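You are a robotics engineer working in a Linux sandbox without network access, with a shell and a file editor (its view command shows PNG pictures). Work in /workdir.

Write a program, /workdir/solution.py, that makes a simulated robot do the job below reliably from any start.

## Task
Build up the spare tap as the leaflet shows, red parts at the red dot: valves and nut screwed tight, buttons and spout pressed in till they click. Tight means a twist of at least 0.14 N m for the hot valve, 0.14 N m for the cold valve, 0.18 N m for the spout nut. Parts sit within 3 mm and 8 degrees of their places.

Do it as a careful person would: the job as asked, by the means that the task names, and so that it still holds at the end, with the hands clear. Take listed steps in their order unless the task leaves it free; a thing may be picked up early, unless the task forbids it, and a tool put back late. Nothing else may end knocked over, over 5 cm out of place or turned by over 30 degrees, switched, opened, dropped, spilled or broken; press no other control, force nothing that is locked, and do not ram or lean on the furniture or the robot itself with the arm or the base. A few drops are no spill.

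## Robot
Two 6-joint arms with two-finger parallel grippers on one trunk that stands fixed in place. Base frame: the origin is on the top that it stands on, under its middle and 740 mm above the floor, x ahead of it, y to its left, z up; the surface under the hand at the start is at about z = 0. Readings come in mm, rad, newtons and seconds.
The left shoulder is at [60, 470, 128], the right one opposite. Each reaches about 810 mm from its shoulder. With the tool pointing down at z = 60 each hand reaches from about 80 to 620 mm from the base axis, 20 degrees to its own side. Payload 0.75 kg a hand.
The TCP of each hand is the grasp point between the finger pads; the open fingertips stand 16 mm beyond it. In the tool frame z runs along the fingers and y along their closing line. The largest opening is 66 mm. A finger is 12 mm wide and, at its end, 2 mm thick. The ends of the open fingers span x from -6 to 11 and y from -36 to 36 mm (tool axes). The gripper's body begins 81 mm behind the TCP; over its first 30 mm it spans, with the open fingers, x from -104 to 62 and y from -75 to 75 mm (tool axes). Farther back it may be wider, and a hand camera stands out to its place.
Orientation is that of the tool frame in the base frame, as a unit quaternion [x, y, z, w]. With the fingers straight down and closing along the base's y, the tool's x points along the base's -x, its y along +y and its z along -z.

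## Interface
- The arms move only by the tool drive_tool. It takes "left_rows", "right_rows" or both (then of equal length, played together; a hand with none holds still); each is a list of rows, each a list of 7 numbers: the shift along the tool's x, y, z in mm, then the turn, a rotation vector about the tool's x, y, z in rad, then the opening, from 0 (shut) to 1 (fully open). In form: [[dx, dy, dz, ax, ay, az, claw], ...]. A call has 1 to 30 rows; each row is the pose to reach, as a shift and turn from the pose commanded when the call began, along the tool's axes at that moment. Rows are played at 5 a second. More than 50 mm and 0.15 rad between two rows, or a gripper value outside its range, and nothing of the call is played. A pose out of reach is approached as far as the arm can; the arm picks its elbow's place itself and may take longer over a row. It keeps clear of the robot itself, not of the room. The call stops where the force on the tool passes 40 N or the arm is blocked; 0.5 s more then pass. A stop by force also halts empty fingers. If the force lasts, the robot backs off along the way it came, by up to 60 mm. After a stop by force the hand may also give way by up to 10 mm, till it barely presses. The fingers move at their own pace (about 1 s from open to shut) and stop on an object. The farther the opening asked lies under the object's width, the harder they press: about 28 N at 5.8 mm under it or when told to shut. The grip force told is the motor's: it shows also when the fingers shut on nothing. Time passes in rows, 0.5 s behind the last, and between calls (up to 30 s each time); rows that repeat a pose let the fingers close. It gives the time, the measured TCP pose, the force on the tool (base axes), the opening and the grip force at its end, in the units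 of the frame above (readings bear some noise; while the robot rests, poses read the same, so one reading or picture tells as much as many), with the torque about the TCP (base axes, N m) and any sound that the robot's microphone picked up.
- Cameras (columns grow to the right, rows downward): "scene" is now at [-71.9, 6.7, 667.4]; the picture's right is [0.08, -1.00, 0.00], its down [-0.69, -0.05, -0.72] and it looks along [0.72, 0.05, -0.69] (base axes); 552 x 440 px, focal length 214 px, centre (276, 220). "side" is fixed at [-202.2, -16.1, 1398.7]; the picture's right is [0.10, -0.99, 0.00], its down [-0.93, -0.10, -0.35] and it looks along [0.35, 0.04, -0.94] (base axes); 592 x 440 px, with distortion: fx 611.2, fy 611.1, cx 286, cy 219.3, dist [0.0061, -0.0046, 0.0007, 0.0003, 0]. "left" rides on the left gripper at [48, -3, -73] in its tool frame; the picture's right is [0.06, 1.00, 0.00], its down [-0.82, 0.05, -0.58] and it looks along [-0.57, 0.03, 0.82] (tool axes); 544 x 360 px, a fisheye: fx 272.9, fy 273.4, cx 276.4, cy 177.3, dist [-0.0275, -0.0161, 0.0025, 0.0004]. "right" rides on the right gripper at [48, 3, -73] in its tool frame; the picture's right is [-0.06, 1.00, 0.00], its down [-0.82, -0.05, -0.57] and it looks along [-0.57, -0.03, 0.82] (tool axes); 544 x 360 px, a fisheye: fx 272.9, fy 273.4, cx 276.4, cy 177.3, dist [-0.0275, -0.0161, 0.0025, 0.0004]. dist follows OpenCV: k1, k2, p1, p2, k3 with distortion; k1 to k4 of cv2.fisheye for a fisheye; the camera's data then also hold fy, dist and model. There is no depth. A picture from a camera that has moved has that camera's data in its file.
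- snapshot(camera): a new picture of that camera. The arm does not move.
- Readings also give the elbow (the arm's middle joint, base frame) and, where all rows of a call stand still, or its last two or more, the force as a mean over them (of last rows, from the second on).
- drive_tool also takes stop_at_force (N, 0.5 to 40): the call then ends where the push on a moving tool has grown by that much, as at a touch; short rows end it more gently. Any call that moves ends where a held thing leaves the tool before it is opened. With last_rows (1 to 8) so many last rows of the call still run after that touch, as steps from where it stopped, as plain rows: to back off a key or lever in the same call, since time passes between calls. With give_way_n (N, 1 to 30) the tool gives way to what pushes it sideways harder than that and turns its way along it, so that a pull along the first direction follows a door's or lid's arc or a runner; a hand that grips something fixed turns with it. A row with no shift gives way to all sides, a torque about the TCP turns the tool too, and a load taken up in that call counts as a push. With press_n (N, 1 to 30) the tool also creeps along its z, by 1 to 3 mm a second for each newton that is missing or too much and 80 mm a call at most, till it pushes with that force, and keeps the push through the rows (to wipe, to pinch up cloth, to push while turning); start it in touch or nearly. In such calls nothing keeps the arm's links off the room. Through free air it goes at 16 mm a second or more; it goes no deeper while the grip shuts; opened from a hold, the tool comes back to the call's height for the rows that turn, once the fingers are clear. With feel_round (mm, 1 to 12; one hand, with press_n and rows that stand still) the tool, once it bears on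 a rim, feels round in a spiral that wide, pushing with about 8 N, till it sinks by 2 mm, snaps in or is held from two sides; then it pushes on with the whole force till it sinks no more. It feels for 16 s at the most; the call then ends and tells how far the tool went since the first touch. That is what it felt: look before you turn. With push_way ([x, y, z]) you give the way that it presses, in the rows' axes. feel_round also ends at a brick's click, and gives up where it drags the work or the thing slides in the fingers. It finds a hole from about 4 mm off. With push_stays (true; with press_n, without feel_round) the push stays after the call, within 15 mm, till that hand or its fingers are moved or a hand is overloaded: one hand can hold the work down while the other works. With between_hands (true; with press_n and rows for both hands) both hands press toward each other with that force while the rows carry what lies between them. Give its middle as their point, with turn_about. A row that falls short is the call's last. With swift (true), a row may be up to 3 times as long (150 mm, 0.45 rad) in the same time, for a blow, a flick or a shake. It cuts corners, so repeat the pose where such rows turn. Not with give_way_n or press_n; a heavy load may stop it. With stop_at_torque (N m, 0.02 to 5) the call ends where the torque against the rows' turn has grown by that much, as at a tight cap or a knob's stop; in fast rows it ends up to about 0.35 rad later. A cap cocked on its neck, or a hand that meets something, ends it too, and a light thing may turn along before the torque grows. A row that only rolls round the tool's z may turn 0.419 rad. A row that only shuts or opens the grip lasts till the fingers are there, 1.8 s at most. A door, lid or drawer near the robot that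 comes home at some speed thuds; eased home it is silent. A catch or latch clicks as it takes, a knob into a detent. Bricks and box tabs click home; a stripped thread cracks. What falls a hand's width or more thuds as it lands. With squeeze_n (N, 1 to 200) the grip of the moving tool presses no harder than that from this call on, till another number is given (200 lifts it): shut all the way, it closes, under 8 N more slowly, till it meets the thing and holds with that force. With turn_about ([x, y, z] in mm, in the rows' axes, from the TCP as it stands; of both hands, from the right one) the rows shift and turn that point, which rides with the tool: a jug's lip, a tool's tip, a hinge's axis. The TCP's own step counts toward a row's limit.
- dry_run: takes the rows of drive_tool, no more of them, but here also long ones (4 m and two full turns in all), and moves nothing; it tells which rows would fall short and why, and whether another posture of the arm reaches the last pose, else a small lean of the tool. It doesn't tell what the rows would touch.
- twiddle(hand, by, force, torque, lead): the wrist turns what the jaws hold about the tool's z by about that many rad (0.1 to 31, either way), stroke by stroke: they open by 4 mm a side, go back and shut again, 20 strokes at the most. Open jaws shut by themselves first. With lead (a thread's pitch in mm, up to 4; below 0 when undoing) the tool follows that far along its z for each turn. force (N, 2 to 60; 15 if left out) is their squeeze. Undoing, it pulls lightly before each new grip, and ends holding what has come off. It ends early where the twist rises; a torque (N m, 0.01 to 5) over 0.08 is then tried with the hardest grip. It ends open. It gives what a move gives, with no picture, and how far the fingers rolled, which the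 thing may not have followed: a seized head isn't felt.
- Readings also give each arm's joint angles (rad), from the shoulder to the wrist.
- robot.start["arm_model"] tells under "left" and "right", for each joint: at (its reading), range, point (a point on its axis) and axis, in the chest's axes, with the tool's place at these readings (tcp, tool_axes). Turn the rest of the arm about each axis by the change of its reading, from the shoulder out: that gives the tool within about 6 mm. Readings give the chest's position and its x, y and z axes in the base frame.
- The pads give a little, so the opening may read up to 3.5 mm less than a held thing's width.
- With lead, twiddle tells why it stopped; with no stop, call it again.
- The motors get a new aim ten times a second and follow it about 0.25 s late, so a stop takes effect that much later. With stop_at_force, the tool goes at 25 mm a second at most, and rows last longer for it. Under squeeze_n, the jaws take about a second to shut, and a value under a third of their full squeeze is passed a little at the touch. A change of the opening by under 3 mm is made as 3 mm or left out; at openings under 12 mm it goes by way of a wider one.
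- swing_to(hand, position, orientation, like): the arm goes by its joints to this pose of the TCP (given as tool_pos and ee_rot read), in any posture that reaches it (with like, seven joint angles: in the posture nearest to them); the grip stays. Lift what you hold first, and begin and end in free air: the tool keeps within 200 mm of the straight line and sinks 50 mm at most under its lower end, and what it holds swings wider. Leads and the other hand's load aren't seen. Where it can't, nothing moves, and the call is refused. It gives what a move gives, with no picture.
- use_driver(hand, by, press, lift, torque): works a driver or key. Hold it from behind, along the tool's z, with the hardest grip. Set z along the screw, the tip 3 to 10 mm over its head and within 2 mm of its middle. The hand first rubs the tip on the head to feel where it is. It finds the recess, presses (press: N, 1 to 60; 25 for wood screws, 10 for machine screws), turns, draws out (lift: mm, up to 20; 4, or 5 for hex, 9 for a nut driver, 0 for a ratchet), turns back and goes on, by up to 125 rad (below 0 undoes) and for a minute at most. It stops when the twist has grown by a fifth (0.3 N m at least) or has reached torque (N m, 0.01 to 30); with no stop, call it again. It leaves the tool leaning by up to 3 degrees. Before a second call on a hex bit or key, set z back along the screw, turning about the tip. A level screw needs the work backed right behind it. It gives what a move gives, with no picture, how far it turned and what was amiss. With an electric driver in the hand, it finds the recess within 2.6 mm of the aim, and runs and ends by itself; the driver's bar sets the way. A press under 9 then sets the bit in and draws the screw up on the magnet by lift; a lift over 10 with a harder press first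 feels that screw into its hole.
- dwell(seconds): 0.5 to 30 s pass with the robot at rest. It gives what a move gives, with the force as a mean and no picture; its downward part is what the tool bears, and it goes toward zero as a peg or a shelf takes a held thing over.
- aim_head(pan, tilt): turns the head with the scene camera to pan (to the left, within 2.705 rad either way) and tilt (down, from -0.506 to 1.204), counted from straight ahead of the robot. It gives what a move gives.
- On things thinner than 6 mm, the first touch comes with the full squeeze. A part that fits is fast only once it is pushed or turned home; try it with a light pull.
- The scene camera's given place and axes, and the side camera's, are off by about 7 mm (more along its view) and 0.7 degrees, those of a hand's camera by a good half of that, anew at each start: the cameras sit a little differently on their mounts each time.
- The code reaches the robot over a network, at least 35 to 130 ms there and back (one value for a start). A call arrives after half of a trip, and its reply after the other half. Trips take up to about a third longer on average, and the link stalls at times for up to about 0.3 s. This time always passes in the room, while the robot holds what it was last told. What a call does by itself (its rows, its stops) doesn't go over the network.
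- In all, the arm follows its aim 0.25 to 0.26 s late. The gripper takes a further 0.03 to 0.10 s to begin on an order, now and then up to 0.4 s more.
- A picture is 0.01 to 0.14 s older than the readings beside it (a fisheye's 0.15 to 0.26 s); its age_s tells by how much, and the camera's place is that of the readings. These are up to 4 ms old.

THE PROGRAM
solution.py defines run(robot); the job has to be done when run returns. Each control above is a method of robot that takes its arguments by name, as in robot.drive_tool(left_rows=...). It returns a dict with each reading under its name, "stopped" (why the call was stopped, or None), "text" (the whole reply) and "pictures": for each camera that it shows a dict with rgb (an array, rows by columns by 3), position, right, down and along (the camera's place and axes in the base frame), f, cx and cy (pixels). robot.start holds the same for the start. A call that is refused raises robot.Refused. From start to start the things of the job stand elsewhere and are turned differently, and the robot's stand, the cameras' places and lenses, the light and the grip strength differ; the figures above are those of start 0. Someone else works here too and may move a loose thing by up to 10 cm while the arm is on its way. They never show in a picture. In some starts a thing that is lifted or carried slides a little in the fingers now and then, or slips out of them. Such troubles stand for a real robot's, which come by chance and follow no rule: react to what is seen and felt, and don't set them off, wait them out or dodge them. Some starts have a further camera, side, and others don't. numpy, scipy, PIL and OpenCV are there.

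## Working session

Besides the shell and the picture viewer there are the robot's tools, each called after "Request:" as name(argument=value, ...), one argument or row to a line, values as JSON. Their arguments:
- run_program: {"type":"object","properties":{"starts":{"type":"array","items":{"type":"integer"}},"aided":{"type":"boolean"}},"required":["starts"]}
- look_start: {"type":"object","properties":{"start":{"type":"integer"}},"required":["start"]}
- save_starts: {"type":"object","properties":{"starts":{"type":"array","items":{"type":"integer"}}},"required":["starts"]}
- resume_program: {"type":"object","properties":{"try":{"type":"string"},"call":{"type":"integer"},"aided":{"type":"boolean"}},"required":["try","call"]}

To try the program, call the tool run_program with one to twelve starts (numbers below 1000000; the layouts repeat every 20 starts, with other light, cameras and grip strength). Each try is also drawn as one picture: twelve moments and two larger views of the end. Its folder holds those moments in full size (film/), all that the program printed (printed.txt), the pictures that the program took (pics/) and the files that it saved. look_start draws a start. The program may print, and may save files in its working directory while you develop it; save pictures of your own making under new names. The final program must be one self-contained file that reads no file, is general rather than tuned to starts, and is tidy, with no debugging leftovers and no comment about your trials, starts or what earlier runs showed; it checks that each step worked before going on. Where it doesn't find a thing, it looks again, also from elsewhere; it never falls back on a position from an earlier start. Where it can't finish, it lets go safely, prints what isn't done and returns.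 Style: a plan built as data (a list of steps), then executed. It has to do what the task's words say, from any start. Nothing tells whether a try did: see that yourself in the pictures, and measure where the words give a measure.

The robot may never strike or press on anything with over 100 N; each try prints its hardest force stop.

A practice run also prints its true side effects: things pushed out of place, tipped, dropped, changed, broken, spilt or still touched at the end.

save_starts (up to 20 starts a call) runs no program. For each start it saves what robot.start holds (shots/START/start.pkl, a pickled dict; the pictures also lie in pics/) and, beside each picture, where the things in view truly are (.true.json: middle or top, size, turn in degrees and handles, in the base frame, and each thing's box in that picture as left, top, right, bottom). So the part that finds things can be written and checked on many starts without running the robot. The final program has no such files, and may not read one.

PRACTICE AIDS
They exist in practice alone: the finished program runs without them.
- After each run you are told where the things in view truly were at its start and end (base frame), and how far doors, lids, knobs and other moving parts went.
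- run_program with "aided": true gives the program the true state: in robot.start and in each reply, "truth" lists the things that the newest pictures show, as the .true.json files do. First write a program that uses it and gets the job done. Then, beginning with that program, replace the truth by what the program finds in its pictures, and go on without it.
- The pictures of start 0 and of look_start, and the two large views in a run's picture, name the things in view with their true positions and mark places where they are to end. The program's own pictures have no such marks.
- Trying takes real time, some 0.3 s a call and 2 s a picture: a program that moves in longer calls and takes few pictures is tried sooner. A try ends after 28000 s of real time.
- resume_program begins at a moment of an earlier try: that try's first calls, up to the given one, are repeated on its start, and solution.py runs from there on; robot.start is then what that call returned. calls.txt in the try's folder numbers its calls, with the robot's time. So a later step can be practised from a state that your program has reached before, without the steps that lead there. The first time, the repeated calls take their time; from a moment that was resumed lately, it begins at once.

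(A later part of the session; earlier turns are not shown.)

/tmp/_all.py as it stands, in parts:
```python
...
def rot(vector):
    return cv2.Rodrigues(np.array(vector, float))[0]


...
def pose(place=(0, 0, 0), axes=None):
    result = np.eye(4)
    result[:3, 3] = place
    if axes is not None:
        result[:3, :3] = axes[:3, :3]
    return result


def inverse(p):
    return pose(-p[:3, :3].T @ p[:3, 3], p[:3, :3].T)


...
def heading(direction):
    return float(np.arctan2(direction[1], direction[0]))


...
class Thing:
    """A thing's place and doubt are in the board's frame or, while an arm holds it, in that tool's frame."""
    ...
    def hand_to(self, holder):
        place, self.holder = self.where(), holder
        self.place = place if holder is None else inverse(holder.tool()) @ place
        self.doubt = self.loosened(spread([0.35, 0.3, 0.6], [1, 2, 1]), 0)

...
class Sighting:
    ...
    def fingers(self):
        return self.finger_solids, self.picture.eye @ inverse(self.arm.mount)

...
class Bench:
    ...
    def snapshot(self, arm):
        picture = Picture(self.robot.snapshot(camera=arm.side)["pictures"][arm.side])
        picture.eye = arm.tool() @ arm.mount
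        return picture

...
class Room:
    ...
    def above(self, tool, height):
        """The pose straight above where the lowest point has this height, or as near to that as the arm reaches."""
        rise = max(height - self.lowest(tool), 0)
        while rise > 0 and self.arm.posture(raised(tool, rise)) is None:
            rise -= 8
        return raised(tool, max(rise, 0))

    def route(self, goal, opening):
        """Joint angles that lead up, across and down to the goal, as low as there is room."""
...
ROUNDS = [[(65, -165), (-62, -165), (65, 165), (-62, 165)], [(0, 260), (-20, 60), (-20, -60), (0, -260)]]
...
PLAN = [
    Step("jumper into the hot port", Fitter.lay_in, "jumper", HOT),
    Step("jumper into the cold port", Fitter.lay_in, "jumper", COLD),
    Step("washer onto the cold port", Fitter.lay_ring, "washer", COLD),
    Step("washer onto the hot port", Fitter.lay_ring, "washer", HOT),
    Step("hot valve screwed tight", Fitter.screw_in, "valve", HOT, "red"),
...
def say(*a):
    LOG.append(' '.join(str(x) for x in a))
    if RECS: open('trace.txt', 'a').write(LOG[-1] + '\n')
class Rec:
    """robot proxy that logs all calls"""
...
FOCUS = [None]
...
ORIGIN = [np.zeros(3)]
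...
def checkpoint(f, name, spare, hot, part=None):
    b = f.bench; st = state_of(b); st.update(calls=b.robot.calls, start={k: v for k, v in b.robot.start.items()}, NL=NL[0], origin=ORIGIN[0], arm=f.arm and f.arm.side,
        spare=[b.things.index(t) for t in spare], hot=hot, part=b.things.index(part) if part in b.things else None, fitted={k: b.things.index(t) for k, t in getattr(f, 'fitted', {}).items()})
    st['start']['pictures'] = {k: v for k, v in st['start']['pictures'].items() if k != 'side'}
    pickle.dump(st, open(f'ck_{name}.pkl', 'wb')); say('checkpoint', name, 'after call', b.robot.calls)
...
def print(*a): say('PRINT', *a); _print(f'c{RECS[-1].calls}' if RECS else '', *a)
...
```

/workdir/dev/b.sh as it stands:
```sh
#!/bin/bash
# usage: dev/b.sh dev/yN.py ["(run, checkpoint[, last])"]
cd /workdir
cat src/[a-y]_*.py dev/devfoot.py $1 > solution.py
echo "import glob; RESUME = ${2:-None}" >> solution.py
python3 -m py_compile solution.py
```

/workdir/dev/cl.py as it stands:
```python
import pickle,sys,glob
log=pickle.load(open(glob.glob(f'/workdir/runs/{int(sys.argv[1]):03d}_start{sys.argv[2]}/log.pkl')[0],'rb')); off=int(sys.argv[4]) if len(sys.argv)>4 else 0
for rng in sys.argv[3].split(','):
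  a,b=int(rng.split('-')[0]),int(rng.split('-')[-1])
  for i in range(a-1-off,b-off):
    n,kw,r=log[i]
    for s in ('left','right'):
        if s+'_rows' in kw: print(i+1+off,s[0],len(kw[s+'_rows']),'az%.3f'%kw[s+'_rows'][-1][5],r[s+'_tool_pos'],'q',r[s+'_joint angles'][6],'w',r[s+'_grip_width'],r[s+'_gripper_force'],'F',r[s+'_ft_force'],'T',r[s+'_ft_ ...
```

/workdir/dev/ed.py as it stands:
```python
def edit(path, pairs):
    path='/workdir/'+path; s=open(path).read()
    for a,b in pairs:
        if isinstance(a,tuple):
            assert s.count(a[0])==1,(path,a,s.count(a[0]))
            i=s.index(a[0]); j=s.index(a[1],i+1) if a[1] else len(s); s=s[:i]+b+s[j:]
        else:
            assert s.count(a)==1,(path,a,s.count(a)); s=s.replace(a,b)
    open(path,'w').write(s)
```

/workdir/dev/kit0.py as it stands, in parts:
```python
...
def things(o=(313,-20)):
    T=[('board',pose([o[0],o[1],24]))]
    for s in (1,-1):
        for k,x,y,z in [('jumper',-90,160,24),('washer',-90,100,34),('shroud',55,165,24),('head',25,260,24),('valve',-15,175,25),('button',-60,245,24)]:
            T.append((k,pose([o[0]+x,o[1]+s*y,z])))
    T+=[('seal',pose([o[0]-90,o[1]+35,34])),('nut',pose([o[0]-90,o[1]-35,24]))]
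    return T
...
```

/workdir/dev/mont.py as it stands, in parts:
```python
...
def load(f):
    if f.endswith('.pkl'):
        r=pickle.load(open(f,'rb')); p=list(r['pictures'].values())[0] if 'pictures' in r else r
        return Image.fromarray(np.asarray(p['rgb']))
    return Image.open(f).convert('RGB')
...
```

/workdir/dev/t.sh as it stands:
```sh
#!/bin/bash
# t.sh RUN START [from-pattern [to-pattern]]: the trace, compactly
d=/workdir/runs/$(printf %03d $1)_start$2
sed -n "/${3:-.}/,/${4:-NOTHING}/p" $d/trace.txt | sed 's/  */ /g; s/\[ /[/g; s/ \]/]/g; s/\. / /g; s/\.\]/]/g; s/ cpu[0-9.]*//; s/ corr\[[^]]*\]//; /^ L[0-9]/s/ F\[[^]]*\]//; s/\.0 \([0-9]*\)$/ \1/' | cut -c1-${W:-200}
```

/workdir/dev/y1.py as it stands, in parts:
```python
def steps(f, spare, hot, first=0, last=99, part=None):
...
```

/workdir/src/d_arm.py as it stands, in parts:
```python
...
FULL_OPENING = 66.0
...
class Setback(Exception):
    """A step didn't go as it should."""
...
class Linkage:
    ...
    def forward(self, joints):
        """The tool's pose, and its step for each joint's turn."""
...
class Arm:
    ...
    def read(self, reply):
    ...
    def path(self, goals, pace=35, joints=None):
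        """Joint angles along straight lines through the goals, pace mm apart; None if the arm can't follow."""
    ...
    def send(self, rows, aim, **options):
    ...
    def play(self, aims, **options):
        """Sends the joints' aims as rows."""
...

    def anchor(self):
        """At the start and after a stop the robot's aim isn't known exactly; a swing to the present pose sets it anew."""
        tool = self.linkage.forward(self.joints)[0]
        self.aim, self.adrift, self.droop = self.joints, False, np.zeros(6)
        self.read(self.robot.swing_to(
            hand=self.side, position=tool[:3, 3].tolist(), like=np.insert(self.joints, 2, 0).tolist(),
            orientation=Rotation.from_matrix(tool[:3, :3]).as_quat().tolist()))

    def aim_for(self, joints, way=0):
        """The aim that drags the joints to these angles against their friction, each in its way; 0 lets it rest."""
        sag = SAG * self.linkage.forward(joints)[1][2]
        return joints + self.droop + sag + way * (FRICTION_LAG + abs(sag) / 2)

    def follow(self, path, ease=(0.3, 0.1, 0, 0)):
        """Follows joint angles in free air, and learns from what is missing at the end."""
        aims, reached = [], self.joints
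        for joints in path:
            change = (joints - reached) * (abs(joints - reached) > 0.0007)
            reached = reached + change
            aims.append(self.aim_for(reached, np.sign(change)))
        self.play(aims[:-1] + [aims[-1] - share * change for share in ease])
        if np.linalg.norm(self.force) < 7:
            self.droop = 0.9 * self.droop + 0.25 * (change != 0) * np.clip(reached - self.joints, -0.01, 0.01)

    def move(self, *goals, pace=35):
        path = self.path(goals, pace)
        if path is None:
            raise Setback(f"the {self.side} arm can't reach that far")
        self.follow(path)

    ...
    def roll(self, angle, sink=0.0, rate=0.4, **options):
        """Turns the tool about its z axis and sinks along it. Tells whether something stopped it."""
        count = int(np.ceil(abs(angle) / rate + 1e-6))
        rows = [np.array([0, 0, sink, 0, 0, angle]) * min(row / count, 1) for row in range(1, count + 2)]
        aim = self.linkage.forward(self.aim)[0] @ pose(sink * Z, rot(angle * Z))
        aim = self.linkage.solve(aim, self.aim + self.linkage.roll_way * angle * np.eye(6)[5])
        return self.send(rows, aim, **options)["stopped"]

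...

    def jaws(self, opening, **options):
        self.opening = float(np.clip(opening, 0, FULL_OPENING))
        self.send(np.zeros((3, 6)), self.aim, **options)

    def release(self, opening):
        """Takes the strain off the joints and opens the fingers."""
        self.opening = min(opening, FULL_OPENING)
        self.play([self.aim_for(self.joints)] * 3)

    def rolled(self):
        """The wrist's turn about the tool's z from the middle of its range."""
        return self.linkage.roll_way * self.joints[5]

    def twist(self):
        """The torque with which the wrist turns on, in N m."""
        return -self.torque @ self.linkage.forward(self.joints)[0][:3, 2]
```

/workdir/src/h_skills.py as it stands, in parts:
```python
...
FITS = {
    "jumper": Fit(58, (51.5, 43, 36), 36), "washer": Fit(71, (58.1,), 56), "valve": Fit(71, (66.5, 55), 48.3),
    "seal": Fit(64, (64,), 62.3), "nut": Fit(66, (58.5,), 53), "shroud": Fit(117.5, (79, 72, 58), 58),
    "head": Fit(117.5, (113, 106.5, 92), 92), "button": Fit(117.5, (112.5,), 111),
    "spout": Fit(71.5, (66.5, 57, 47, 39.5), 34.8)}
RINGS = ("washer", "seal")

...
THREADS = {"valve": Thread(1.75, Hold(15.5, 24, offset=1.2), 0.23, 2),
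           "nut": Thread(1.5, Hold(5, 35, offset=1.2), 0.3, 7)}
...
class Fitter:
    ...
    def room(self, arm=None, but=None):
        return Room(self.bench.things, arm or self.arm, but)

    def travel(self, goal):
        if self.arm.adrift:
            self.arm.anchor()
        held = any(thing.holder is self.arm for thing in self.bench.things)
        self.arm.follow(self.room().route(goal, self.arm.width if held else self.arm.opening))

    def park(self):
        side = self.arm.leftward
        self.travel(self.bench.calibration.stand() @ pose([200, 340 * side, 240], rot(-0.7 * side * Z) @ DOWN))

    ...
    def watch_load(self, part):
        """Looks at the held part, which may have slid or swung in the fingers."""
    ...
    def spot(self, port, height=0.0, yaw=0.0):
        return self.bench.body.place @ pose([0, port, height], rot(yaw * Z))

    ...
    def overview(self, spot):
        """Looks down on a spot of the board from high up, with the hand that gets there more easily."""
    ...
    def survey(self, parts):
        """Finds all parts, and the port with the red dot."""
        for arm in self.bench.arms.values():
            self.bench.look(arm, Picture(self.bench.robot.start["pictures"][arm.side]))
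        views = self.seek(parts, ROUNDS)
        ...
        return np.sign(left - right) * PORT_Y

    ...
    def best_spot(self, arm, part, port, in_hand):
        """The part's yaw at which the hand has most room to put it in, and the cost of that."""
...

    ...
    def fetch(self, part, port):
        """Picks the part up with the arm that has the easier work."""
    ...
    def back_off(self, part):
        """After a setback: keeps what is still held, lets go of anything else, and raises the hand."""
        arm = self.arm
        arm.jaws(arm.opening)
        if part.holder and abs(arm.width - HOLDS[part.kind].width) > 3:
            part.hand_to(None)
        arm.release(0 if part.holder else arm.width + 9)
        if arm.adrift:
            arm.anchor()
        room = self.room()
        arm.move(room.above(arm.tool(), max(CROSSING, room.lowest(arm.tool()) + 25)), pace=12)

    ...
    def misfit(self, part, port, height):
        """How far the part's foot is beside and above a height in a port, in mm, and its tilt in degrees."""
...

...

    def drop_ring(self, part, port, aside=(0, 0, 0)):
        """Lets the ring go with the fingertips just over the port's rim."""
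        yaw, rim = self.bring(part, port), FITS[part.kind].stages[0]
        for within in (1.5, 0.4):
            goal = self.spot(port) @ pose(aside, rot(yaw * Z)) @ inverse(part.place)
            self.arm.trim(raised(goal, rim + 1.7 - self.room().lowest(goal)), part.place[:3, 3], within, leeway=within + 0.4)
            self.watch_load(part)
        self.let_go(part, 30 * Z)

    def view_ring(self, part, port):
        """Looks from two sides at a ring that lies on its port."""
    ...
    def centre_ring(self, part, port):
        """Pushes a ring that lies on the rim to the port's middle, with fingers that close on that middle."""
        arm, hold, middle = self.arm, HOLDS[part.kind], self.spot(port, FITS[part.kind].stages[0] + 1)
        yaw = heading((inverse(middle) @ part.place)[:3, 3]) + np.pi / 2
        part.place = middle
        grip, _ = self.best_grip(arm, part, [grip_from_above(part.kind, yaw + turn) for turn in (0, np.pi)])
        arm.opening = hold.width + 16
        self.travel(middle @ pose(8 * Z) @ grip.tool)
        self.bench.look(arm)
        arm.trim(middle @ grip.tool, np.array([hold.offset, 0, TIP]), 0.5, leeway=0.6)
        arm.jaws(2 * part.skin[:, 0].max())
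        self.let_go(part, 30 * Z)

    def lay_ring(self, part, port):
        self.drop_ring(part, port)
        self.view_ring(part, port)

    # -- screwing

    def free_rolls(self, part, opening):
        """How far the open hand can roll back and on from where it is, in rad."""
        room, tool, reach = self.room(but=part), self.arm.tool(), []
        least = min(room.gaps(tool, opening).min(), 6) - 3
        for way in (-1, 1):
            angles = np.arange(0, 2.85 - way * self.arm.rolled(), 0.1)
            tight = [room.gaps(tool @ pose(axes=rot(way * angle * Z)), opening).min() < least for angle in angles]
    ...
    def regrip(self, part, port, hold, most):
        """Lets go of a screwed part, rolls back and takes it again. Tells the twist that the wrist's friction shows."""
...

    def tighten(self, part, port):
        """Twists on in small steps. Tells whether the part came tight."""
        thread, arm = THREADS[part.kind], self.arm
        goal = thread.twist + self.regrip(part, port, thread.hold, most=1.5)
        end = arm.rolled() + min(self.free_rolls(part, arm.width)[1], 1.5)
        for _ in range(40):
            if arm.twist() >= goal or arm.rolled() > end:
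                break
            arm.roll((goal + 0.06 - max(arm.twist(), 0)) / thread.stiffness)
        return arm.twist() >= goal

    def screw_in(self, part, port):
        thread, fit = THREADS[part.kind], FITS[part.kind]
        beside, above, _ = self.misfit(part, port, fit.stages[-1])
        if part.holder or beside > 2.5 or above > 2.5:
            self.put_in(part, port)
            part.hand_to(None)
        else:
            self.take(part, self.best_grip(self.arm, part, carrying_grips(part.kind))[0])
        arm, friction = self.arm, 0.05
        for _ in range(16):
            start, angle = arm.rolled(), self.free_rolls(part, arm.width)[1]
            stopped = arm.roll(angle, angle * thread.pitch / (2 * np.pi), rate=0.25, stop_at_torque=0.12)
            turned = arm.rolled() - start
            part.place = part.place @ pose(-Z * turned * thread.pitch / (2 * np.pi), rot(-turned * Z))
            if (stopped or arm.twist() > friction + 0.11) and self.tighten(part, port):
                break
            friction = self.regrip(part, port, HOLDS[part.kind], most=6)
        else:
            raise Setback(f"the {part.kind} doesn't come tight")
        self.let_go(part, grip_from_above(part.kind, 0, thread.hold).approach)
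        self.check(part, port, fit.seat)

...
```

View /workdir/v/a.png

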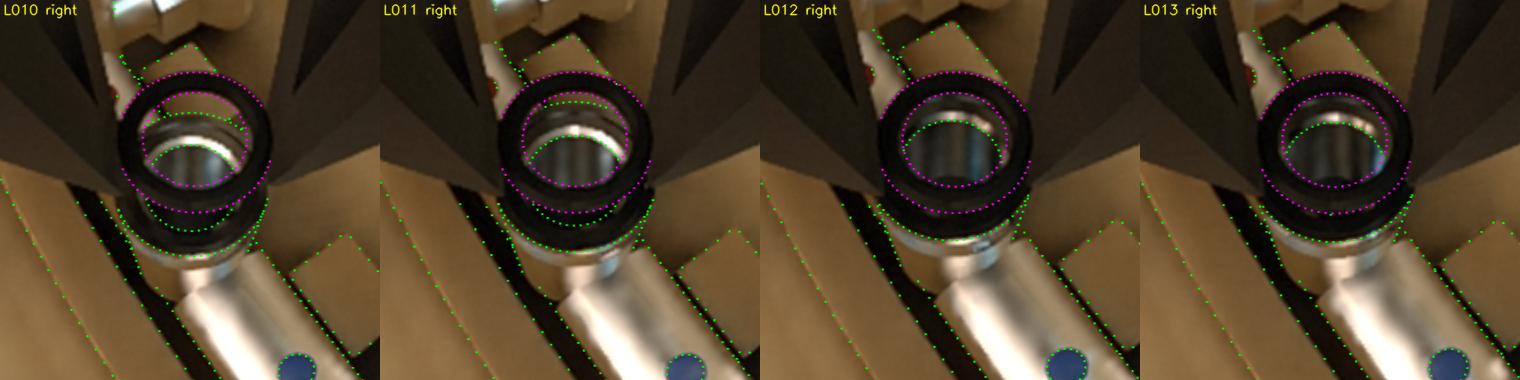

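```bash
cd /workdir && python3 - <<'E'
import pickle,glob,numpy as np
np.set_printoptions(precision=1,suppress=True,linewidth=200)
for f in sorted(glob.glob('runs/058*/log.pkl')+glob.glob('runs/050_start3/log.pkl')):
    log=pickle.load(open(f,'rb')); last=None; out=[]
    for i,(n,kw,r) in enumerate(log):
        if n=='snapshot': continue
        for s in ('left','right'):
            if s+'_rows' in kw and abs(np.array(kw[s+'_rows'])[:,:6]).max()==0 and last:
                d=np.array(r[s+'_tool_pos'])-last[s+'_tool_pos']
                out.append(f"c{i+1}{s[0]} w{r[s+'_grip_width']:.0f} {d}")
        last=r
    print(f[5:16],'; '.join(out).replace('  ',' '))
E
python3 dev/cl.py 58 23 13-19
```

```text
050_start3/ c14l w7 [ 0.3 0.4 -2. ]; c33r w6 [-0.2 0. -1.5]; c51r w27 [ 0.2 0. -0.2]; c69l w27 [ 0. -0.1 -0.6]; c91l w20 [-0.7 0.1 -0.2]; c107l w19 [ 0.5 -0.3 0. ]; c112l w20 [0.2 0.1 0. ]; c117l w20 [0.3 0.2 0. ]; c123l w20 [0. 0. 0.]; c131l w26 [0. 0.2 0.1]; c143r w20 [-0.5 -0.5 0. ]; c158r w19 [-0.3 0.2 0. ]; c164r w20 [-0.2 0.2 0. ]; c173r w20 [-0.3 0.  0. ]; c179r w19 [0.2 1. 0. ]; c193r w20 [ 0.3 -0.3 0. ]; c207r w26 [-0.9 -0.3 0.2]; c227r w24 [0.3 1.6 0.6]; c247r w55 [0. 0. 0.]; c257r w35 [-0.6 0.1 0.1]; c275r w35 [-0.3 -0.2 -1.2]; c280r w35 [-0.5 0.1 0. ]; c288r w35 [ 1.2 0.2 -0.3]; c303r w35 [ 0.1 1.9 -0.1]; c318r w36 [2.6 1.6 1. ]; c338l w36 [ 0.7 -0.6 1.1]; c359l w23 [-0.2 0.3 0.3]; c380r w23 [-0.2 0.3 -0.8]; c400r w17 [-0.4 0. -0.4]; c417r w0 [0. 0. 0.]; c435r w40 [0.1 0.1 0.4]; c443l w17 [0.2 0. 0.3]; c457l w0 [0. 0. 0.]; c479l w40 [0.1 0.1 3.1]; c487r w16 [0. 0.1 1. ]; c535r w16 [0. 0. 0.]; c560r w16 [0. 0.2 0. ]; c596r w16 [-0.1 0.1 0. ]
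058_start21 c17r w24 [-0.1 -0.8 -2.9]; c39r w29 [ 0.1 -0.5 -3.8]; c40r w29 [0. 0. 0.]; c48r w29 [0.1 0.3 0.7]; c49r w29 [0. 0. 0.]; c57r w29 [ 0.3 0.4 -0.6]; c58r w29 [0. 0. 0.]; c66r w28 [0.1 0. 0.1]; c89l w28 [ 0.1 -0.2 0.2]; c114l w30 [0. 0.2 0. ]
058_start22 c17r w24 [-0.1 -0.3 -2.7]; c42r w25 [ 0.2 0.7 -0.6]; c52r w25 [ 0.2 -0.1 0. ]; c61r w26 [ 0.1 0.8 -0.3]; c73r w29 [0. 0.5 1.1]; c74r w29 [0. 0. 0.]; c82r w29 [ 0.7 0.4 -0.6]; c83r w29 [0. 0. 0.]; c91r w29 [-0.4 0.2 0. ]; c92r w29 [0. 0. 0.]; c99r w28 [0. 0.3 0. ]; c125l w28 [-0.4 0.9 -2.1]; c148l w30 [-0.1 -0.3 0.4]
058_start23 c17r w24 [-0.2 -0.7 -3.8]; c38r w29 [ 0.2 -0.3 -0.8]; c39r w29 [0. 0. 0.]; c46r w29 [ 0.  0.5 -0.6]; c47r w29 [0. 0. 0.]; c54r w29 [-0.7 0.5 0. ]; c55r w29 [0. 0. 0.]; c62r w27 [ 0.1 0.1 -0.8]; c84l w27 [-0.3 0. -0.6]; c107l w29 [ 0.4 -0.4 -0.5]
058_start24 c18r w24 [ 0.1 -0.3 -0.3]; c39r w29 [-0.2 0. -1.4]; c40r w29 [ 0. -0.1 0. ]; c48r w29 [ 0.2 -0.1 0. ]; c49r w29 [0. 0. 0.]; c56r w29 [ 0.2 -0.7 -2.1]; c57r w29 [0. 0. 0.]; c65r w28 [0. 0. 0.]; c88l w28 [ 0.3 0.3 -0.9]; c93l w0 [0. 0.1 0. ]
13 r 18 az-0.630 [182.2, 4.2, 80.5] q -0.009 w 43.9 0.0 F [-0.8, 1.3, 1.6] T [-0.08, -0.02, 0.0]  
15 r 7 az-0.005 [181.9, 7.7, 50.3] q -0.003 w 43.9 0.0 F [-0.1, 0.0, 2.2] T [-0.07, 0.07, -0.01]  
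17 r 3 az0.000 [181.7, 7.0, 46.5] q -0.003 w 23.9 3.5 F [-0.5, -0.6, 0.1] T [0.0, -0.02, 0.02]  
19 r 10 az0.004 [182.1, 7.2, 74.1] q -0.003 w 23.9 4.4 F [0.2, 0.2, -1.1] T [0.06, -0.06, 0.01]  
```

```bash
cd /workdir && python3 - <<'E'
import sys; sys.path.insert(0,'dev')
from ed import edit
edit('src/d_arm.py',[(('    def jaws','    def release'),'''    def jaws(self, opening, **options):
        """Takes the strain off the joints, so that a jolt doesn't move them, and then works the fingers."""
        self.play([self.aim_for(self.joints)])
        self.opening = float(np.clip(opening, 0, FULL_OPENING))
        self.send(np.zeros((3, 6)), self.aim, **options)

''')])
edit('src/h_skills.py',[
('RINGS = ("washer", "seal")','RINGS = {"washer": 1.3, "seal": 0.7}  # mm that a seated ring may be off its port\'s middle'),
('def drop_ring(self, part, port, aside=(0, 0, 0))','def drop_ring(self, part, port)'),
('self.spot(port) @ pose(aside, rot(yaw * Z)) @ inverse(part.place)','self.spot(port, 0, yaw) @ inverse(part.place)'),
('''        yaw = heading((inverse(middle) @ part.place)[:3, 3]) + np.pi / 2
        part.place = middle
''','''        aside = (inverse(middle) @ part.place)[:2, 3]
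        yaw, part.place = heading(aside) + np.pi / 2, middle
'''),
('arm.opening = hold.width + 16','arm.opening = hold.width + 10 + 2 * np.linalg.norm(aside)'),
(('    def lay_ring','    # -- screwing'),'''    def lay_ring(self, part, port):
        if part.holder or self.misfit(part, port, 0)[0] > 9:
            self.drop_ring(part, port)
        for slack in (1, 1.1, 1.25, 1.4, 1.6):
            self.view_ring(part, port)
            if self.misfit(part, port, 0)[0] < slack * RINGS[part.kind]:
                return
            self.centre_ring(part, port)
        raise Setback(f"the {part.kind} doesn't sink into its seat")

'''),
(('    def tighten','    def screw_in'),'''    def tighten(self, part, port):
        """Twists on in small steps. Tells whether the part withstood the whole twist three times running."""
        thread, arm, withstood = THREADS[part.kind], self.arm, 0
        goal = thread.twist + self.regrip(part, port, thread.hold, most=1.5)
        end = arm.rolled() + min(self.free_rolls(part, arm.width)[1], 1.5)
        for _ in range(60):
            arm.roll(max(goal + 0.08 - max(arm.twist(), 0), 0.01) / thread.stiffness)
            withstood = withstood + 1 if arm.twist() >= goal else 0
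            if withstood == 3 or arm.rolled() > end:
                break
        return withstood == 3

'''),
])
E
dev/b.sh dev/y1.py
```

```text
(no output)
```

Request:
run_program(
  starts=[25,26,30,34],
  aided=true,
)

```text
start 25: the program ran to its end; ended at 381 s after 220 calls; force stops 0; side effects: none; picture: runs/059_start25/film.png
truly, at the start (base frame, mm): valve jumper middle [173.0, 140.0, 42.0], turned -90.0 degrees; fibre washer middle [173.0, 80.0, 35.0], turned -90.0 degrees; valve shroud middle [318.0, 145.0, 41.0], turned -90.0 degrees; cross head middle [288.0, 240.0, 33.0], turned -110.0 degrees; valve jumper middle [173.0, -180.0, 42.0], turned -90.0 degrees; fibre washer middle [173.0, -120.0, 35.0], turned -90.0 degrees; valve shroud middle [318.0, -185.0, 41.0], turned -90.0 degrees; cross head middle [288.0, -280.0, 33.0], turned -70.0 degrees; spout seal middle [173.0, 15.0, 36.0], turned -90.0 degrees; hot valve middle [248.0, 155.0, 60.0], turned -90.0 degrees; index button middle [203.0, 225.0, 30.0], turned -90.0 degrees; cold valve middle [248.0, -195.0, 60.0], turned -90.0 degrees; index button middle [203.0, -265.0, 30.0], turned -90.0 degrees; spout nut middle [173.0, -55.0, 33.0], turned -90.0 degrees; swan neck spout middle [375.0, -205.0, 117.0], turned -180.0 degrees; mixer body middle [300.0, -20.0, 56.0], turned -90.0 degrees
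truly, at the end (base frame, mm): valve jumper middle [275.0, 56.0, 78.0], turned -75.0 degrees; fibre washer middle [274.0, 55.0, 81.0], turned -75.0 degrees; valve shroud middle [318.0, 145.0, 41.0], turned -90.0 degrees; cross head middle [288.0, 240.0, 33.0], turned -110.0 degrees; valve jumper middle [274.0, -94.0, 78.0], turned -106.0 degrees; fibre washer middle [272.0, -95.0, 81.0], turned -124.0 degrees; valve shroud middle [318.0, -185.0, 41.0], turned -90.0 degrees; cross head middle [288.0, -280.0, 33.0], turned -70.0 degrees; spout seal middle [173.0, 15.0, 36.0], turned -90.0 degrees; hot valve middle [274.0, 56.0, 106.0], turned -88.0 degrees; index button middle [203.0, 225.0, 30.0], turned -90.0 degrees; cold valve middle [248.0, -195.0, 60.0], turned -90.0 degrees; index button middle [203.0, -265.0, 30.0], turned -90.0 degrees; spout nut middle [173.0, -55.0, 33.0], turned -90.0 degrees; swan neck spout middle [375.0, -205.0, 117.0], turned -180.0 degrees; mixer body middle [300.0, -20.0, 56.0], turned -90.0 degrees
c111 hot valve screwed tight: the left arm stopped: stopped in row 7 (left hand): the held thing left the tool; the commanded pose is now the measured one
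c183 hot valve screwed tight: something is in the left hand's way
c213 hot valve screwed tight: something is in the left hand's way
c220 hot valve screwed tight: the valve isn't where it was
c220 ill(fitter, part, port)
           
  File "solution.py", line 1571, in screw_in
    self.take(part, self.best_grip(self.arm, part, carrying_grips(part.kind))[0])
    
  File "solution.py", line 1377, in take
    self.watch(part)
    
  File "solution.py", line 1281, in watch
    raise Lost(f"the {part.kind} isn't where it was")
<run_path>.Lost: the valve isn't where it was

c220 wall 602 cpu 79

start 26: the program ran to its end; ended at 470 s after 263 calls; force stops 0; side effects: none; picture: runs/059_start26/film.png
truly, at the start (base frame, mm): valve jumper middle [223.0, 140.0, 42.0], turned -90.0 degrees; fibre washer middle [223.0, 80.0, 35.0], turned -90.0 degrees; valve shroud middle [368.0, 145.0, 41.0], turned -90.0 degrees; cross head middle [338.0, 240.0, 33.0], turned -110.0 degrees; valve jumper middle [223.0, -180.0, 42.0], turned -90.0 degrees; fibre washer middle [223.0, -120.0, 35.0], turned -90.0 degrees; valve shroud middle [368.0, -185.0, 41.0], turned -90.0 degrees; cross head middle [338.0, -280.0, 33.0], turned -70.0 degrees; spout seal middle [223.0, 15.0, 36.0], turned -90.0 degrees; hot valve middle [298.0, 155.0, 60.0], turned -90.0 degrees; index button middle [253.0, 225.0, 30.0], turned -90.0 degrees; cold valve middle [298.0, -195.0, 60.0], turned -90.0 degrees; index button middle [253.0, -265.0, 30.0], turned -90.0 degrees; spout nut middle [223.0, -55.0, 33.0], turned -90.0 degrees; swan neck spout middle [425.0, -205.0, 117.0], turned 180.0 degrees; mixer body middle [350.0, -20.0, 56.0], turned -90.0 degrees
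truly, at the end (base frame, mm): valve jumper middle [324.0, 55.0, 78.0], turned -90.0 degrees; fibre washer middle [323.0, 55.0, 81.0], turned -90.0 degrees; valve shroud middle [368.0, 145.0, 41.0], turned -90.0 degrees; cross head middle [338.0, 240.0, 33.0], turned -110.0 degrees; valve jumper middle [322.0, -95.0, 78.0], turned -90.0 degrees; fibre washer middle [323.0, -94.0, 81.0], turned -85.0 degrees; valve shroud middle [368.0, -185.0, 41.0], turned -90.0 degrees; cross head middle [338.0, -280.0, 33.0], turned -70.0 degrees; spout seal middle [223.0, 15.0, 36.0], turned -90.0 degrees; hot valve middle [324.0, 55.0, 106.0], turned -106.0 degrees; index button middle [253.0, 225.0, 30.0], turned -90.0 degrees; cold valve middle [298.0, -195.0, 60.0], turned -90.0 degrees; index button middle [253.0, -265.0, 30.0], turned -90.0 degrees; spout nut middle [223.0, -55.0, 33.0], turned -90.0 degrees; swan neck spout middle [425.0, -205.0, 117.0], turned -180.0 degrees; mixer body middle [350.0, -20.0, 56.0], turned -90.0 degrees
c171 hot valve screwed tight: something is in the left hand's way
c201 hot valve screwed tight: something is in the left hand's way
c233 hot valve screwed tight: something is in the left hand's way
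c263 hot valve screwed tight: something is in the left hand's way
c263 
  File "solution.py", line 1368, in close_on
    arm.trim(part.place @ grip.tool, pads, within, leeway=1.0)
    
  File "solution.py", line 1795, in g
    r = f(self, *a, **k); say(f'    {name}', show(self, r, *a, **k)); return r
  File "solution.py", line 847, in trim
    raise Setback(f"something is in the {self.side} hand's way")
<run_path>.Setback: something is in the left hand's way

c263 wall 671 cpu 77

start 30: the program ran to its end; ended at 255 s after 139 calls; force stops 0; side effects: none; picture: runs/059_start30/film.png
truly, at the start (base frame, mm): valve jumper middle [273.0, 140.0, 42.0], turned -90.0 degrees; fibre washer middle [273.0, 80.0, 35.0], turned -90.0 degrees; valve shroud middle [418.0, 145.0, 41.0], turned -90.0 degrees; cross head middle [388.0, 240.0, 33.0], turned -110.0 degrees; valve jumper middle [273.0, -180.0, 42.0], turned -90.0 degrees; fibre washer middle [273.0, -120.0, 35.0], turned -90.0 degrees; valve shroud middle [418.0, -185.0, 41.0], turned -90.0 degrees; cross head middle [388.0, -280.0, 33.0], turned -70.0 degrees; spout seal middle [273.0, 15.0, 36.0], turned -90.0 degrees; hot valve middle [348.0, 155.0, 60.0], turned -90.0 degrees; index button middle [303.0, 225.0, 30.0], turned -90.0 degrees; cold valve middle [348.0, -195.0, 60.0], turned -90.0 degrees; index button middle [303.0, -265.0, 30.0], turned -90.0 degrees; spout nut middle [273.0, -55.0, 33.0], turned -90.0 degrees; swan neck spout middle [475.0, -205.0, 117.0], turned -180.0 degrees; mixer body middle [400.0, -20.0, 56.0], turned -90.0 degrees
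truly, at the end (base frame, mm): valve jumper middle [374.0, 54.0, 78.0], turned -90.0 degrees; fibre washer middle [369.0, 51.0, 83.0], turned -75.0 degrees; valve shroud middle [418.0, 145.0, 41.0], turned -90.0 degrees; cross head middle [388.0, 240.0, 33.0], turned -110.0 degrees; valve jumper middle [373.0, -94.0, 78.0], turned -90.0 degrees; fibre washer middle [373.0, -95.0, 81.0], turned -105.0 degrees; valve shroud middle [418.0, -185.0, 41.0], turned -90.0 degrees; cross head middle [388.0, -280.0, 33.0], turned -70.0 degrees; spout seal middle [273.0, 15.0, 36.0], turned -90.0 degrees; hot valve middle [348.0, 155.0, 60.0], turned -90.0 degrees; index button middle [303.0, 225.0, 30.0], turned -90.0 degrees; cold valve middle [348.0, -195.0, 60.0], turned -90.0 degrees; index button middle [303.0, -265.0, 30.0], turned -90.0 degrees; spout nut middle [273.0, -55.0, 33.0], turned -90.0 degrees; swan neck spout middle [475.0, -205.0, 117.0], turned -180.0 degrees; mixer body middle [399.0, -20.0, 56.0], turned -90.0 degrees
c99 washer onto the hot port: the left arm stopped: stopped in row 5 (left hand): the held thing left the tool; the commanded pose is now the measured one
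c128 washer onto the hot port: no sight of the washer
c135 washer onto the hot port: no hand reaches the washer
c139 washer onto the hot port: no hand reaches the washer
c139 
  File "solution.py", line 1519, in lay_ring
    self.drop_ring(part, port)
    
  File "solution.py", line 1487, in drop_ring
    yaw, rim = self.bring(part, port), FITS[part.kind].stages[0]
               
  File "solution.py", line 1433, in bring
    self.fetch(part, port)
    
  File "solution.py", line 1399, in fetch
    raise Setback(f"no hand reaches the {part.kind}")
<run_path>.Setback: no hand reaches the washer

c139 wall 395 cpu 76

start 34: the program ran to its end; ended at 390 s after 218 calls; force stops 0; side effects: none; picture: runs/059_start34/film.png
truly, at the start (base frame, mm): valve jumper middle [273.0, 190.0, 42.0], turned -90.0 degrees; fibre washer middle [273.0, 130.0, 35.0], turned -90.0 degrees; valve shroud middle [418.0, 195.0, 41.0], turned -90.0 degrees; cross head middle [388.0, 290.0, 33.0], turned -110.0 degrees; valve jumper middle [273.0, -130.0, 42.0], turned -90.0 degrees; fibre washer middle [273.0, -70.0, 35.0], turned -90.0 degrees; valve shroud middle [418.0, -135.0, 41.0], turned -90.0 degrees; cross head middle [388.0, -230.0, 33.0], turned -70.0 degrees; spout seal middle [273.0, 65.0, 36.0], turned -90.0 degrees; hot valve middle [348.0, 205.0, 60.0], turned -90.0 degrees; index button middle [303.0, 275.0, 30.0], turned -90.0 degrees; cold valve middle [348.0, -145.0, 60.0], turned -90.0 degrees; index button middle [303.0, -215.0, 30.0], turned -90.0 degrees; spout nut middle [273.0, -5.0, 33.0], turned -90.0 degrees; swan neck spout middle [475.0, -155.0, 117.0], turned 180.0 degrees; mixer body middle [400.0, 30.0, 56.0], turned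 -90.0 degrees
truly, at the end (base frame, mm): valve jumper middle [373.0, 106.0, 78.0], turned -75.0 degrees; fibre washer middle [373.0, 106.0, 81.0], turned -76.0 degrees; valve shroud middle [418.0, 195.0, 41.0], turned -90.0 degrees; cross head middle [388.0, 290.0, 33.0], turned -110.0 degrees; valve jumper middle [373.0, -45.0, 78.0], turned -105.0 degrees; fibre washer middle [373.0, -44.0, 81.0], turned -120.0 degrees; valve shroud middle [418.0, -135.0, 41.0], turned -90.0 degrees; cross head middle [388.0, -230.0, 33.0], turned -70.0 degrees; spout seal middle [273.0, 65.0, 36.0], turned -90.0 degrees; hot valve middle [373.0, 106.0, 106.0], turned -98.0 degrees; index button middle [303.0, 275.0, 30.0], turned -90.0 degrees; cold valve middle [348.0, -145.0, 60.0], turned -90.0 degrees; index button middle [303.0, -215.0, 30.0], turned -90.0 degrees; spout nut middle [273.0, -5.0, 33.0], turned -90.0 degrees; swan neck spout middle [475.0, -155.0, 117.0], turned -180.0 degrees; mixer body middle [399.0, 30.0, 56.0], turned -90.0 degrees
c173 hot valve screwed tight: something is in the left hand's way
c180 hot valve screwed tight: the valve isn't where it was
c188 hot valve screwed tight: the valve isn't where it was
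c218 hot valve screwed tight: no sight of the valve
c218 , in carry_out
    fitter.find_again(part)
    
  File "solution.py", line 1343, in find_again
    self.seek([part], [[(x, y)], [(-x, y)] if abs(x) > 30 else [(-70, y), (70, y)], *ROUNDS])
    
  File "solution.py", line 1329, in seek
    raise Setback("no sight of the " + ", ".join(sorted({part.kind for part in parts if part not in things})))
<run_path>.Setback: no sight of the valve

c218 wall 617 cpu 87
```

```bash
cd /workdir && W=150 dev/t.sh 59 26 'STEP 4' 'PRINT' | tail -12;  python3 dev/cl.py 59 26 156-171 | cut -c1-130; W=150 dev/t.sh 59 25 'STEP 4' 'roll 5'; W=150 dev/t.sh 59 30 'STEP 3' 'PRINT'; W=150 dev/t.sh 59 34 'PRINT' 'checkpoint 4_3'
```

```text
 jaws 0 -> 19.4 grip 30.1
 roll 5.600 q-2.781 twist 0.05 w19.4 F[-1 0.9 -0.2]
 roll -5.600 q2.818 twist -0.01 w31.4 F[-0.4 0.7 -0.3]
 L54 l c150 m0.25 | valve m0.22/137 at[9.8 75.3 49.8] tilt[-0.1 -0.1] yaw-48 true[10 76 49.4] -139 0
 trim None c151 miss[-0.5 0.7 -0.2]
 jaws 0 -> 19.7 grip 29.1
 [154 drive_tool] stopped in row 24 (left hand): the torque grew by the amount asked; the commanded pose is now the measured one
 roll 5.600 q-2.695 twist -0.13 w19.4 F[1 -0.7 0.4]
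 roll -1.500 q-1.177 twist 0.02 w36.4 F[0.8 -1.7 -1.8]
 L55 l c157 m0.22 | valve m0.18/141 at[9.8 75.5 48.4] tilt[0 -0] yaw-9 true[10 75 47.4] -98 0
 L56 l c159 m0.22 | valve m0.18/147 at[9.8 75.4 48.4] tilt[0.1 -0] yaw-9 true[10 75 47.4] -98 0
PRINT hot valve screwed tight: something is in the left hand's way
156 l 5 az-1.500 [327.3, 59.8, 120.1] q -1.178 w 36.4 0.1 F [0.8, -1.7, -1.8] T [0.05, -0.03, 0.02]  
158 l 6 az-0.017 [327.2, 58.4, 114.5] q -1.155 w 36.4 0.1 F [0.1, -0.7, 1.1] T [0.11, 0.04, 0.01]  
160 l 7 az0.001 [326.9, 57.4, 111.5] q -1.154 w 36.4 0.1 F [-2.7, 3.4, -0.7] T [-0.07, -0.07, 0.01]  
161 l 7 az0.003 [327.0, 58.2, 109.4] q -1.159 w 36.4 0.1 F [-2.8, 2.6, -1.1] T [-0.04, -0.08, -0.03]  
162 l 7 az0.003 [326.3, 58.3, 108.5] q -1.157 w 36.4 0.1 F [-2.5, 4.2, -0.3] T [-0.07, -0.09, -0.03]  
163 l 7 az0.001 [327.2, 57.8, 107.5] q -1.161 w 36.4 0.1 F [-2.4, 3.9, -0.7] T [-0.05, -0.09, 0.01]  
164 l 7 az0.001 [326.9, 58.2, 107.7] q -1.166 w 36.4 0.1 F [-3.2, 3.0, -1.7] T [-0.06, -0.04, 0.01]  
165 l 7 az0.002 [325.8, 58.9, 107.6] q -1.162 w 36.4 0.0 F [-2.6, 3.6, -0.9] T [-0.06, -0.09, -0.01]  
166 l 7 az0.001 [326.4, 58.4, 106.5] q -1.164 w 36.4 0.1 F [-2.4, 3.9, -0.9] T [-0.02, -0.07, 0.01]  
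167 l 7 az0.001 [326.5, 58.7, 106.2] q -1.166 w 36.4 0.1 F [-2.6, 2.8, -0.9] T [-0.08, -0.09, 0.04]  
168 l 7 az0.001 [326.1, 58.8, 106.5] q -1.166 w 36.4 0.0 F [-2.4, 2.5, -1.4] T [-0.05, -0.07, -0.01]  
169 l 7 az0.001 [326.6, 59.0, 106.6] q -1.171 w 36.4 0.0 F [-2.2, 3.5, -0.5] T [-0.03, -0.06, 0.02]  
170 l 7 az0.001 [327.1, 58.6, 106.9] q -1.169 w 36.4 0.0 F [-2.1, 4.2, -1.6] T [-0.07, -0.04, -0.04]  
171 l 7 az0.000 [327.1, 58.8, 106.1] q -1.171 w 36.4 0.1 F [-0.5, 0.5, -0.6] T [0.07, -0.03, -0.01]  
STEP 4 hot valve screwed tight
 travel l c102 to[-14.4 173.8 99.9] yaw-60 miss[-0.2 0.2 3.5] elbow1.82
 L42 l c103 m0.24 | valve m0.23/91 at[-14.9 175.2 1.1] tilt[-0 -0] yaw0 true[-15 175 1.4] -90 0
 L43 l c105 m0.24 | valve m0.29/148 at[-15 175 1.1] tilt[-0.1 -0] yaw0 true[-15 175 1.4] -90 0
 trim None c105 miss[-0.8 0.2 -0.9]
 jaws 0 -> 19.9 grip 25.5
 L44 l c108 m0.26 | valve m0.27/118 at[-14.2 175.5 1.1] tilt[0.1 0] yaw1 true[-14 176 1.4] -90 0
 L45 l c110 m0.27 | valve m0.24/118 at[-14.6 176 30.5] tilt[0.5 -0.5] yaw1 hand[2.1 -0.2 45.7] true[-14 176 30.4] -90 0
 [111 drive_tool] heard: thud | stopped in row 7 (left hand): the held thing left the tool; the commanded pose is now the measured one
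PRINT hot valve screwed tight: the left arm stopped: stopped in row 7 (left hand): the held thing left the tool; the commanded pose is now the measure
checkpoint 4_1 after call 111
 jaws 0.0 -> 0.0 grip 18.3
 travel l c117 to[-15.5 75.3 229] yaw-0 miss[-0.6 -0.1 3] elbow0.98
 L46 l c118 m0.22 | valve m0.00/0 at[9.5 75.3 89.1] tilt[-0.2 0.4] yaw-15 true[2 129 0.4] -96 0
 travel l c119 to[1.9 127.5 99.8] yaw-61 miss[-0.1 0.8 3.4] elbow1.61
 L47 l c120 m0.27 | valve m0.21/91 at[1.3 128.7 1] tilt[-0 -0] yaw-1 true[2 129 0.4] -96 0
 L48 l c122 m0.27 | valve m0.24/149 at[1.3 128.8 1] tilt[-0 0] yaw-2 true[2 129 0.4] -96 0
 trim None c123 miss[-0.2 -0.2 -0.6]
 jaws 0 -> 19.9 grip 25.2
 L49 l c126 m0.29 | valve m0.22/119 at[1.9 129.1 1] tilt[0.5 0.5] yaw-4 true[2 129 0.4] -96 1
 L50 l c128 m0.32 | valve m0.26/119 at[1.7 129.7 29.5] tilt[0.7 0.2] yaw-4 hand[1.1 -0.6 45.5] true[2 130 29.4] -96 1
 travel l c129 to[10 73.8 130.5] yaw-73 miss[1.2 -1.6 -4.3] elbow1.29
 L51 l c130 m0.25 | valve m0.24/114 at[8.7 75.9 89.3] tilt[-0.2 0.6] yaw-15 hand[1 -0.6 45.5] true[9 77 89.4] -107 1
 L52 l c132 m0.26 | valve m0.22/117 at[9.6 74.3 80.7] tilt[-0.1 0.6] yaw-15 hand[0.9 -0.6 45.3] true[10 75 80.4] -107 1
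 peck c133 step[0.4 0.5 -15.2] -> [10.5 75.7 68.7] F[-0.4 0 -0.5]
 peck c134 step[-0.3 -0.8 -1.5] -> [10.9 75 67.7] F[0.9 -0.4 0.2]
 L53 l c135 m0.26 | valve m0.22/113 at[11 75 67.5] tilt[-0.6 0.4] yaw-15 hand[0.8 -0.5 45.5] true[11 75 67.4] -110 0
 peck c136 step[-0.7 -0.2 -13.5] -> [10.1 74.8 55.3] F[-0.2 1.6 11.2]
 L54 l c137 m0.27 | valve m0.21/113 at[10.2 74.7 55.3] tilt[-0.4 0.5] yaw-15 hand[0.8 -0.6 45.6] true[10 75 54.4] -111 0
 roll 2.700 q-2.826 twist 0.04 w19.6 F[-2.1 3.7 5.1]
 roll -5.600 q2.770 twist -0.01 w31.6 F[-0.3 1.3 -0.9]
 L55 l c141 m0.24 | valve m0.23/154 at[9.7 74.9 54.8] tilt[-0.2 -0] yaw-178 true[10 75 53.4] 92 0
 trim None c141 miss[-0.3 0.1 0.6]
 jaws 0 -> 19.9 grip 25.1
 roll 5.600 q-2.819 twist 0.06 w19.9 F[-1 2.1 -0.4]
STEP 3 washer onto the hot port
 travel r c83 to[-168.4 -320.8 214.8] yaw39 miss[-2.1 -1.1 -1.4] elbow2.04
 travel l c84 to[-89.2 98.2 55.3] yaw-60 miss[-1.7 0.3 -0.2] elbow1.57
 L34 l c85 m0.27 | washer m0.33/127 at[-90 100.2 10] tilt[-0 0] yaw-0 true[-90 100 9.9] -90 0
 L35 l c87 m0.29 | washer m0.34/159 at[-90.1 100.1 10] tilt[-0 0] yaw-0 true[-90 100 9.9] -90 0
 trim None c89 miss[0.5 0.5 -0.1]
 jaws 0 -> 27.6 grip 33.2
 L36 l c92 m0.31 | washer m0.33/137 at[-90.8 100.3 10] tilt[-0 0.1] yaw-0 true[-91 100 9.9] -90 0
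 L37 l c94 m0.28 | washer m0.38/136 at[-91.3 100.4 38.3] tilt[0.1 -0.1] yaw0 hand[3.3 -0.1 16.5] true[-91 100 38.9] -90 0
 travel l c95 to[11.7 72.3 101.5] yaw-60 miss[0.9 -2.4 -5.1] elbow1.03
 L38 l c96 m0.28 | washer m0.28/136 at[9.5 77.5 90.1] tilt[-0.2 0.3] yaw0 hand[3.3 -0.1 16.6] true[10 77 89.9] -90 0
 L39 l c98 m0.28 | washer m0.29/136 at[10.3 75.1 71] tilt[0.1 0.3] yaw-0 hand[3.3 -0.1 16.6] true[10 75 70.9] -90 0
 [99 drive_tool] stopped in row 5 (left hand): the held thing left the tool; the commanded pose is now the measured one
PRINT washer onto the hot port: the left arm stopped: stopped in row 5 (left hand): the held thing left the tool; the commanded pose is now the measur
PRINT hot valve screwed tight: something is in the left hand's way
checkpoint 4_1 after call 173
 jaws 36 -> 35.5 grip 0.0
 travel l c179 to[10.3 74.1 146.8] yaw-52 miss[-0.5 -0.9 5.1] elbow1.13
 L57 l c180 m0.27 | valve m0.10/86 at[8.5 77.2 47.9] tilt[-0.2 -0.1] yaw-7 true[10 76 47.4] -98 0
PRINT hot valve screwed tight: the valve isn't where it was
checkpoint 4_2 after call 180
 jaws 39.5 -> 39.6 grip 0.0
 travel l c185 to[-16.5 77.2 229] yaw-0 miss[-0.3 -0.3 4.2] elbow0.92
 L58 l c186 m0.24 | valve m0.00/0 at[8.5 77.2 47.9] tilt[-0.2 -0.1] yaw-7 true[10 76 47.4] -98 0
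 travel l c187 to[-18.6 165.5 99.8] yaw-44 miss[-0.8 -0.2 5] elbow1.70
 L59 l c188 m0.25 | valve m0.04/85 at[-19.5 166.3 1] tilt[0 -0] yaw1 true[10 76 47.4] -98 0
PRINT hot valve screwed tight: the valve isn't where it was
checkpoint 4_3 after call 188
PRINT hot valve screwed tight: no sight of the valve
PRINT , in carry_out
 fitter.find_again(part)
 
 File "solution.py", line 1343, in find_again
 self.seek([part], [[(x, y)], [(-x, y)] if abs(x) > 30 else [(-70, y), (70, y)], *ROUNDS])
 
 File "solution.py", line 1329, in seek
 raise Setback("no sight of the " + ", ".join(sorted({part.kind for part in parts if part not in things})))
<run_path>.Setback: no sight of the valve

PRINT wall 617 87
```

```bash
cd /workdir && python3 - <<'E'
import sys; sys.path.insert(0,'dev')
from ed import edit
edit('src/d_arm.py',[(('    def anchor','    def aim_for'),'''    def anchor(self):
        """At the start and after a stop the robot's aim isn't known exactly; a swing on the spot sets it anew."""
        self.adrift, self.droop = False, np.zeros(6)
        self.aim = self.aim_for(self.joints)
        tool = self.linkage.forward(self.aim)[0]
        self.read(self.robot.swing_to(
            hand=self.side, position=tool[:3, 3].tolist(), like=np.insert(self.aim, 2, 0).tolist(),
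            orientation=Rotation.from_matrix(tool[:3, :3]).as_quat().tolist()))

'''),
('''        aims, reached = [], self.joints
''','''        if self.adrift:
            self.anchor()
        aims, reached = [], self.joints
''')])
edit('src/h_skills.py',[('''        if self.arm.adrift:
            self.arm.anchor()
''',''),('''        if arm.adrift:
            arm.anchor()
''','')])
E
cat > dev/x25.py <<'E'
def drop_on_way(f, part, port, rng, share):
    arm, fit = f.arm, FITS[part.kind]
    yaw, _ = f.best_spot(arm, part, port, part.place)
    goal = f.spot(port, fit.top + 14, yaw) @ inverse(part.place)
    if share > 1:
        f.travel(goal); f.watch_load(part)
        if share > 1.2: arm.move(f.spot(port, fit.top + 7, yaw) @ inverse(part.place), pace=10)
        arm.release(arm.width + 6)
    else:
        path = f.room().route(goal, arm.width); k = int(share * len(path)); w = arm.width; drive = arm.robot.drive_tool
        class R:
            def drive_tool(s, **kw):
                for row in kw[arm.side + '_rows'][k:]: row[6] = (w + 6) / 66
                return drive(**kw)
        keep, arm.robot = arm.robot, R()
        try: arm.follow(path)
        except Setback as e: say('stop', e)
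        arm.robot = keep; arm.opening = w + 6
    part.hand_to(None)
def experiment(robot):
    for t in robot.start.get('truth', []):
        if t['name'] == 'mixer body': ORIGIN[0] = np.array([t['centre'][0] - 37, t['centre'][1], 24.])
    f = Fitter(Rec(robot)); spare = [Thing(step.kind, colour=step.colour) for step in PLAN]
    hot = f.survey(spare); rng = np.random.default_rng(int(abs(robot.start['pictures']['left']['f']) * 10))
    for spot in ROUNDS[1]: f.overview(spot)
    checkpoint(f, 0, spare, hot)
    for n, step in enumerate(PLAN):
        port = step.port * hot
        part = min((p for p in spare if (p.kind, p.colour) == (step.kind, step.colour)), key=lambda p: abs(p.place[1, 3] - port)); spare.remove(part); FOCUS[0] = part
        share = rng.uniform(0, 1.4 if n < 8 else 0.8)
        try:
            f.fetch(part, port); drop_on_way(f, part, port, rng, share); f.bench.things.remove(part)
            f.arm.move(f.room().above(f.arm.tool(), 140))
            say('DROP', n, part.kind, round(share, 2))
        except Setback as e:
            print(part.kind, 'setback', e); f.back_off(part)
            if part.holder: f.arm.release(60); part.hand_to(None)
            if part in f.bench.things: f.bench.things.remove(part)
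        if n in (7, 14):
            FOCUS[0] = None; say('VIEWS', NL[0])
            for spot in sorted(ROUNDS[0] + ROUNDS[1], key=lambda s: -s[1] * f.arm.leftward): f.overview(spot)
    f.park(); f.bench.robot.snapshot(camera='scene')
    say('END', f.bench.robot.truth)
E
dev/b.sh dev/x25.py
```

```text
(no output)
```

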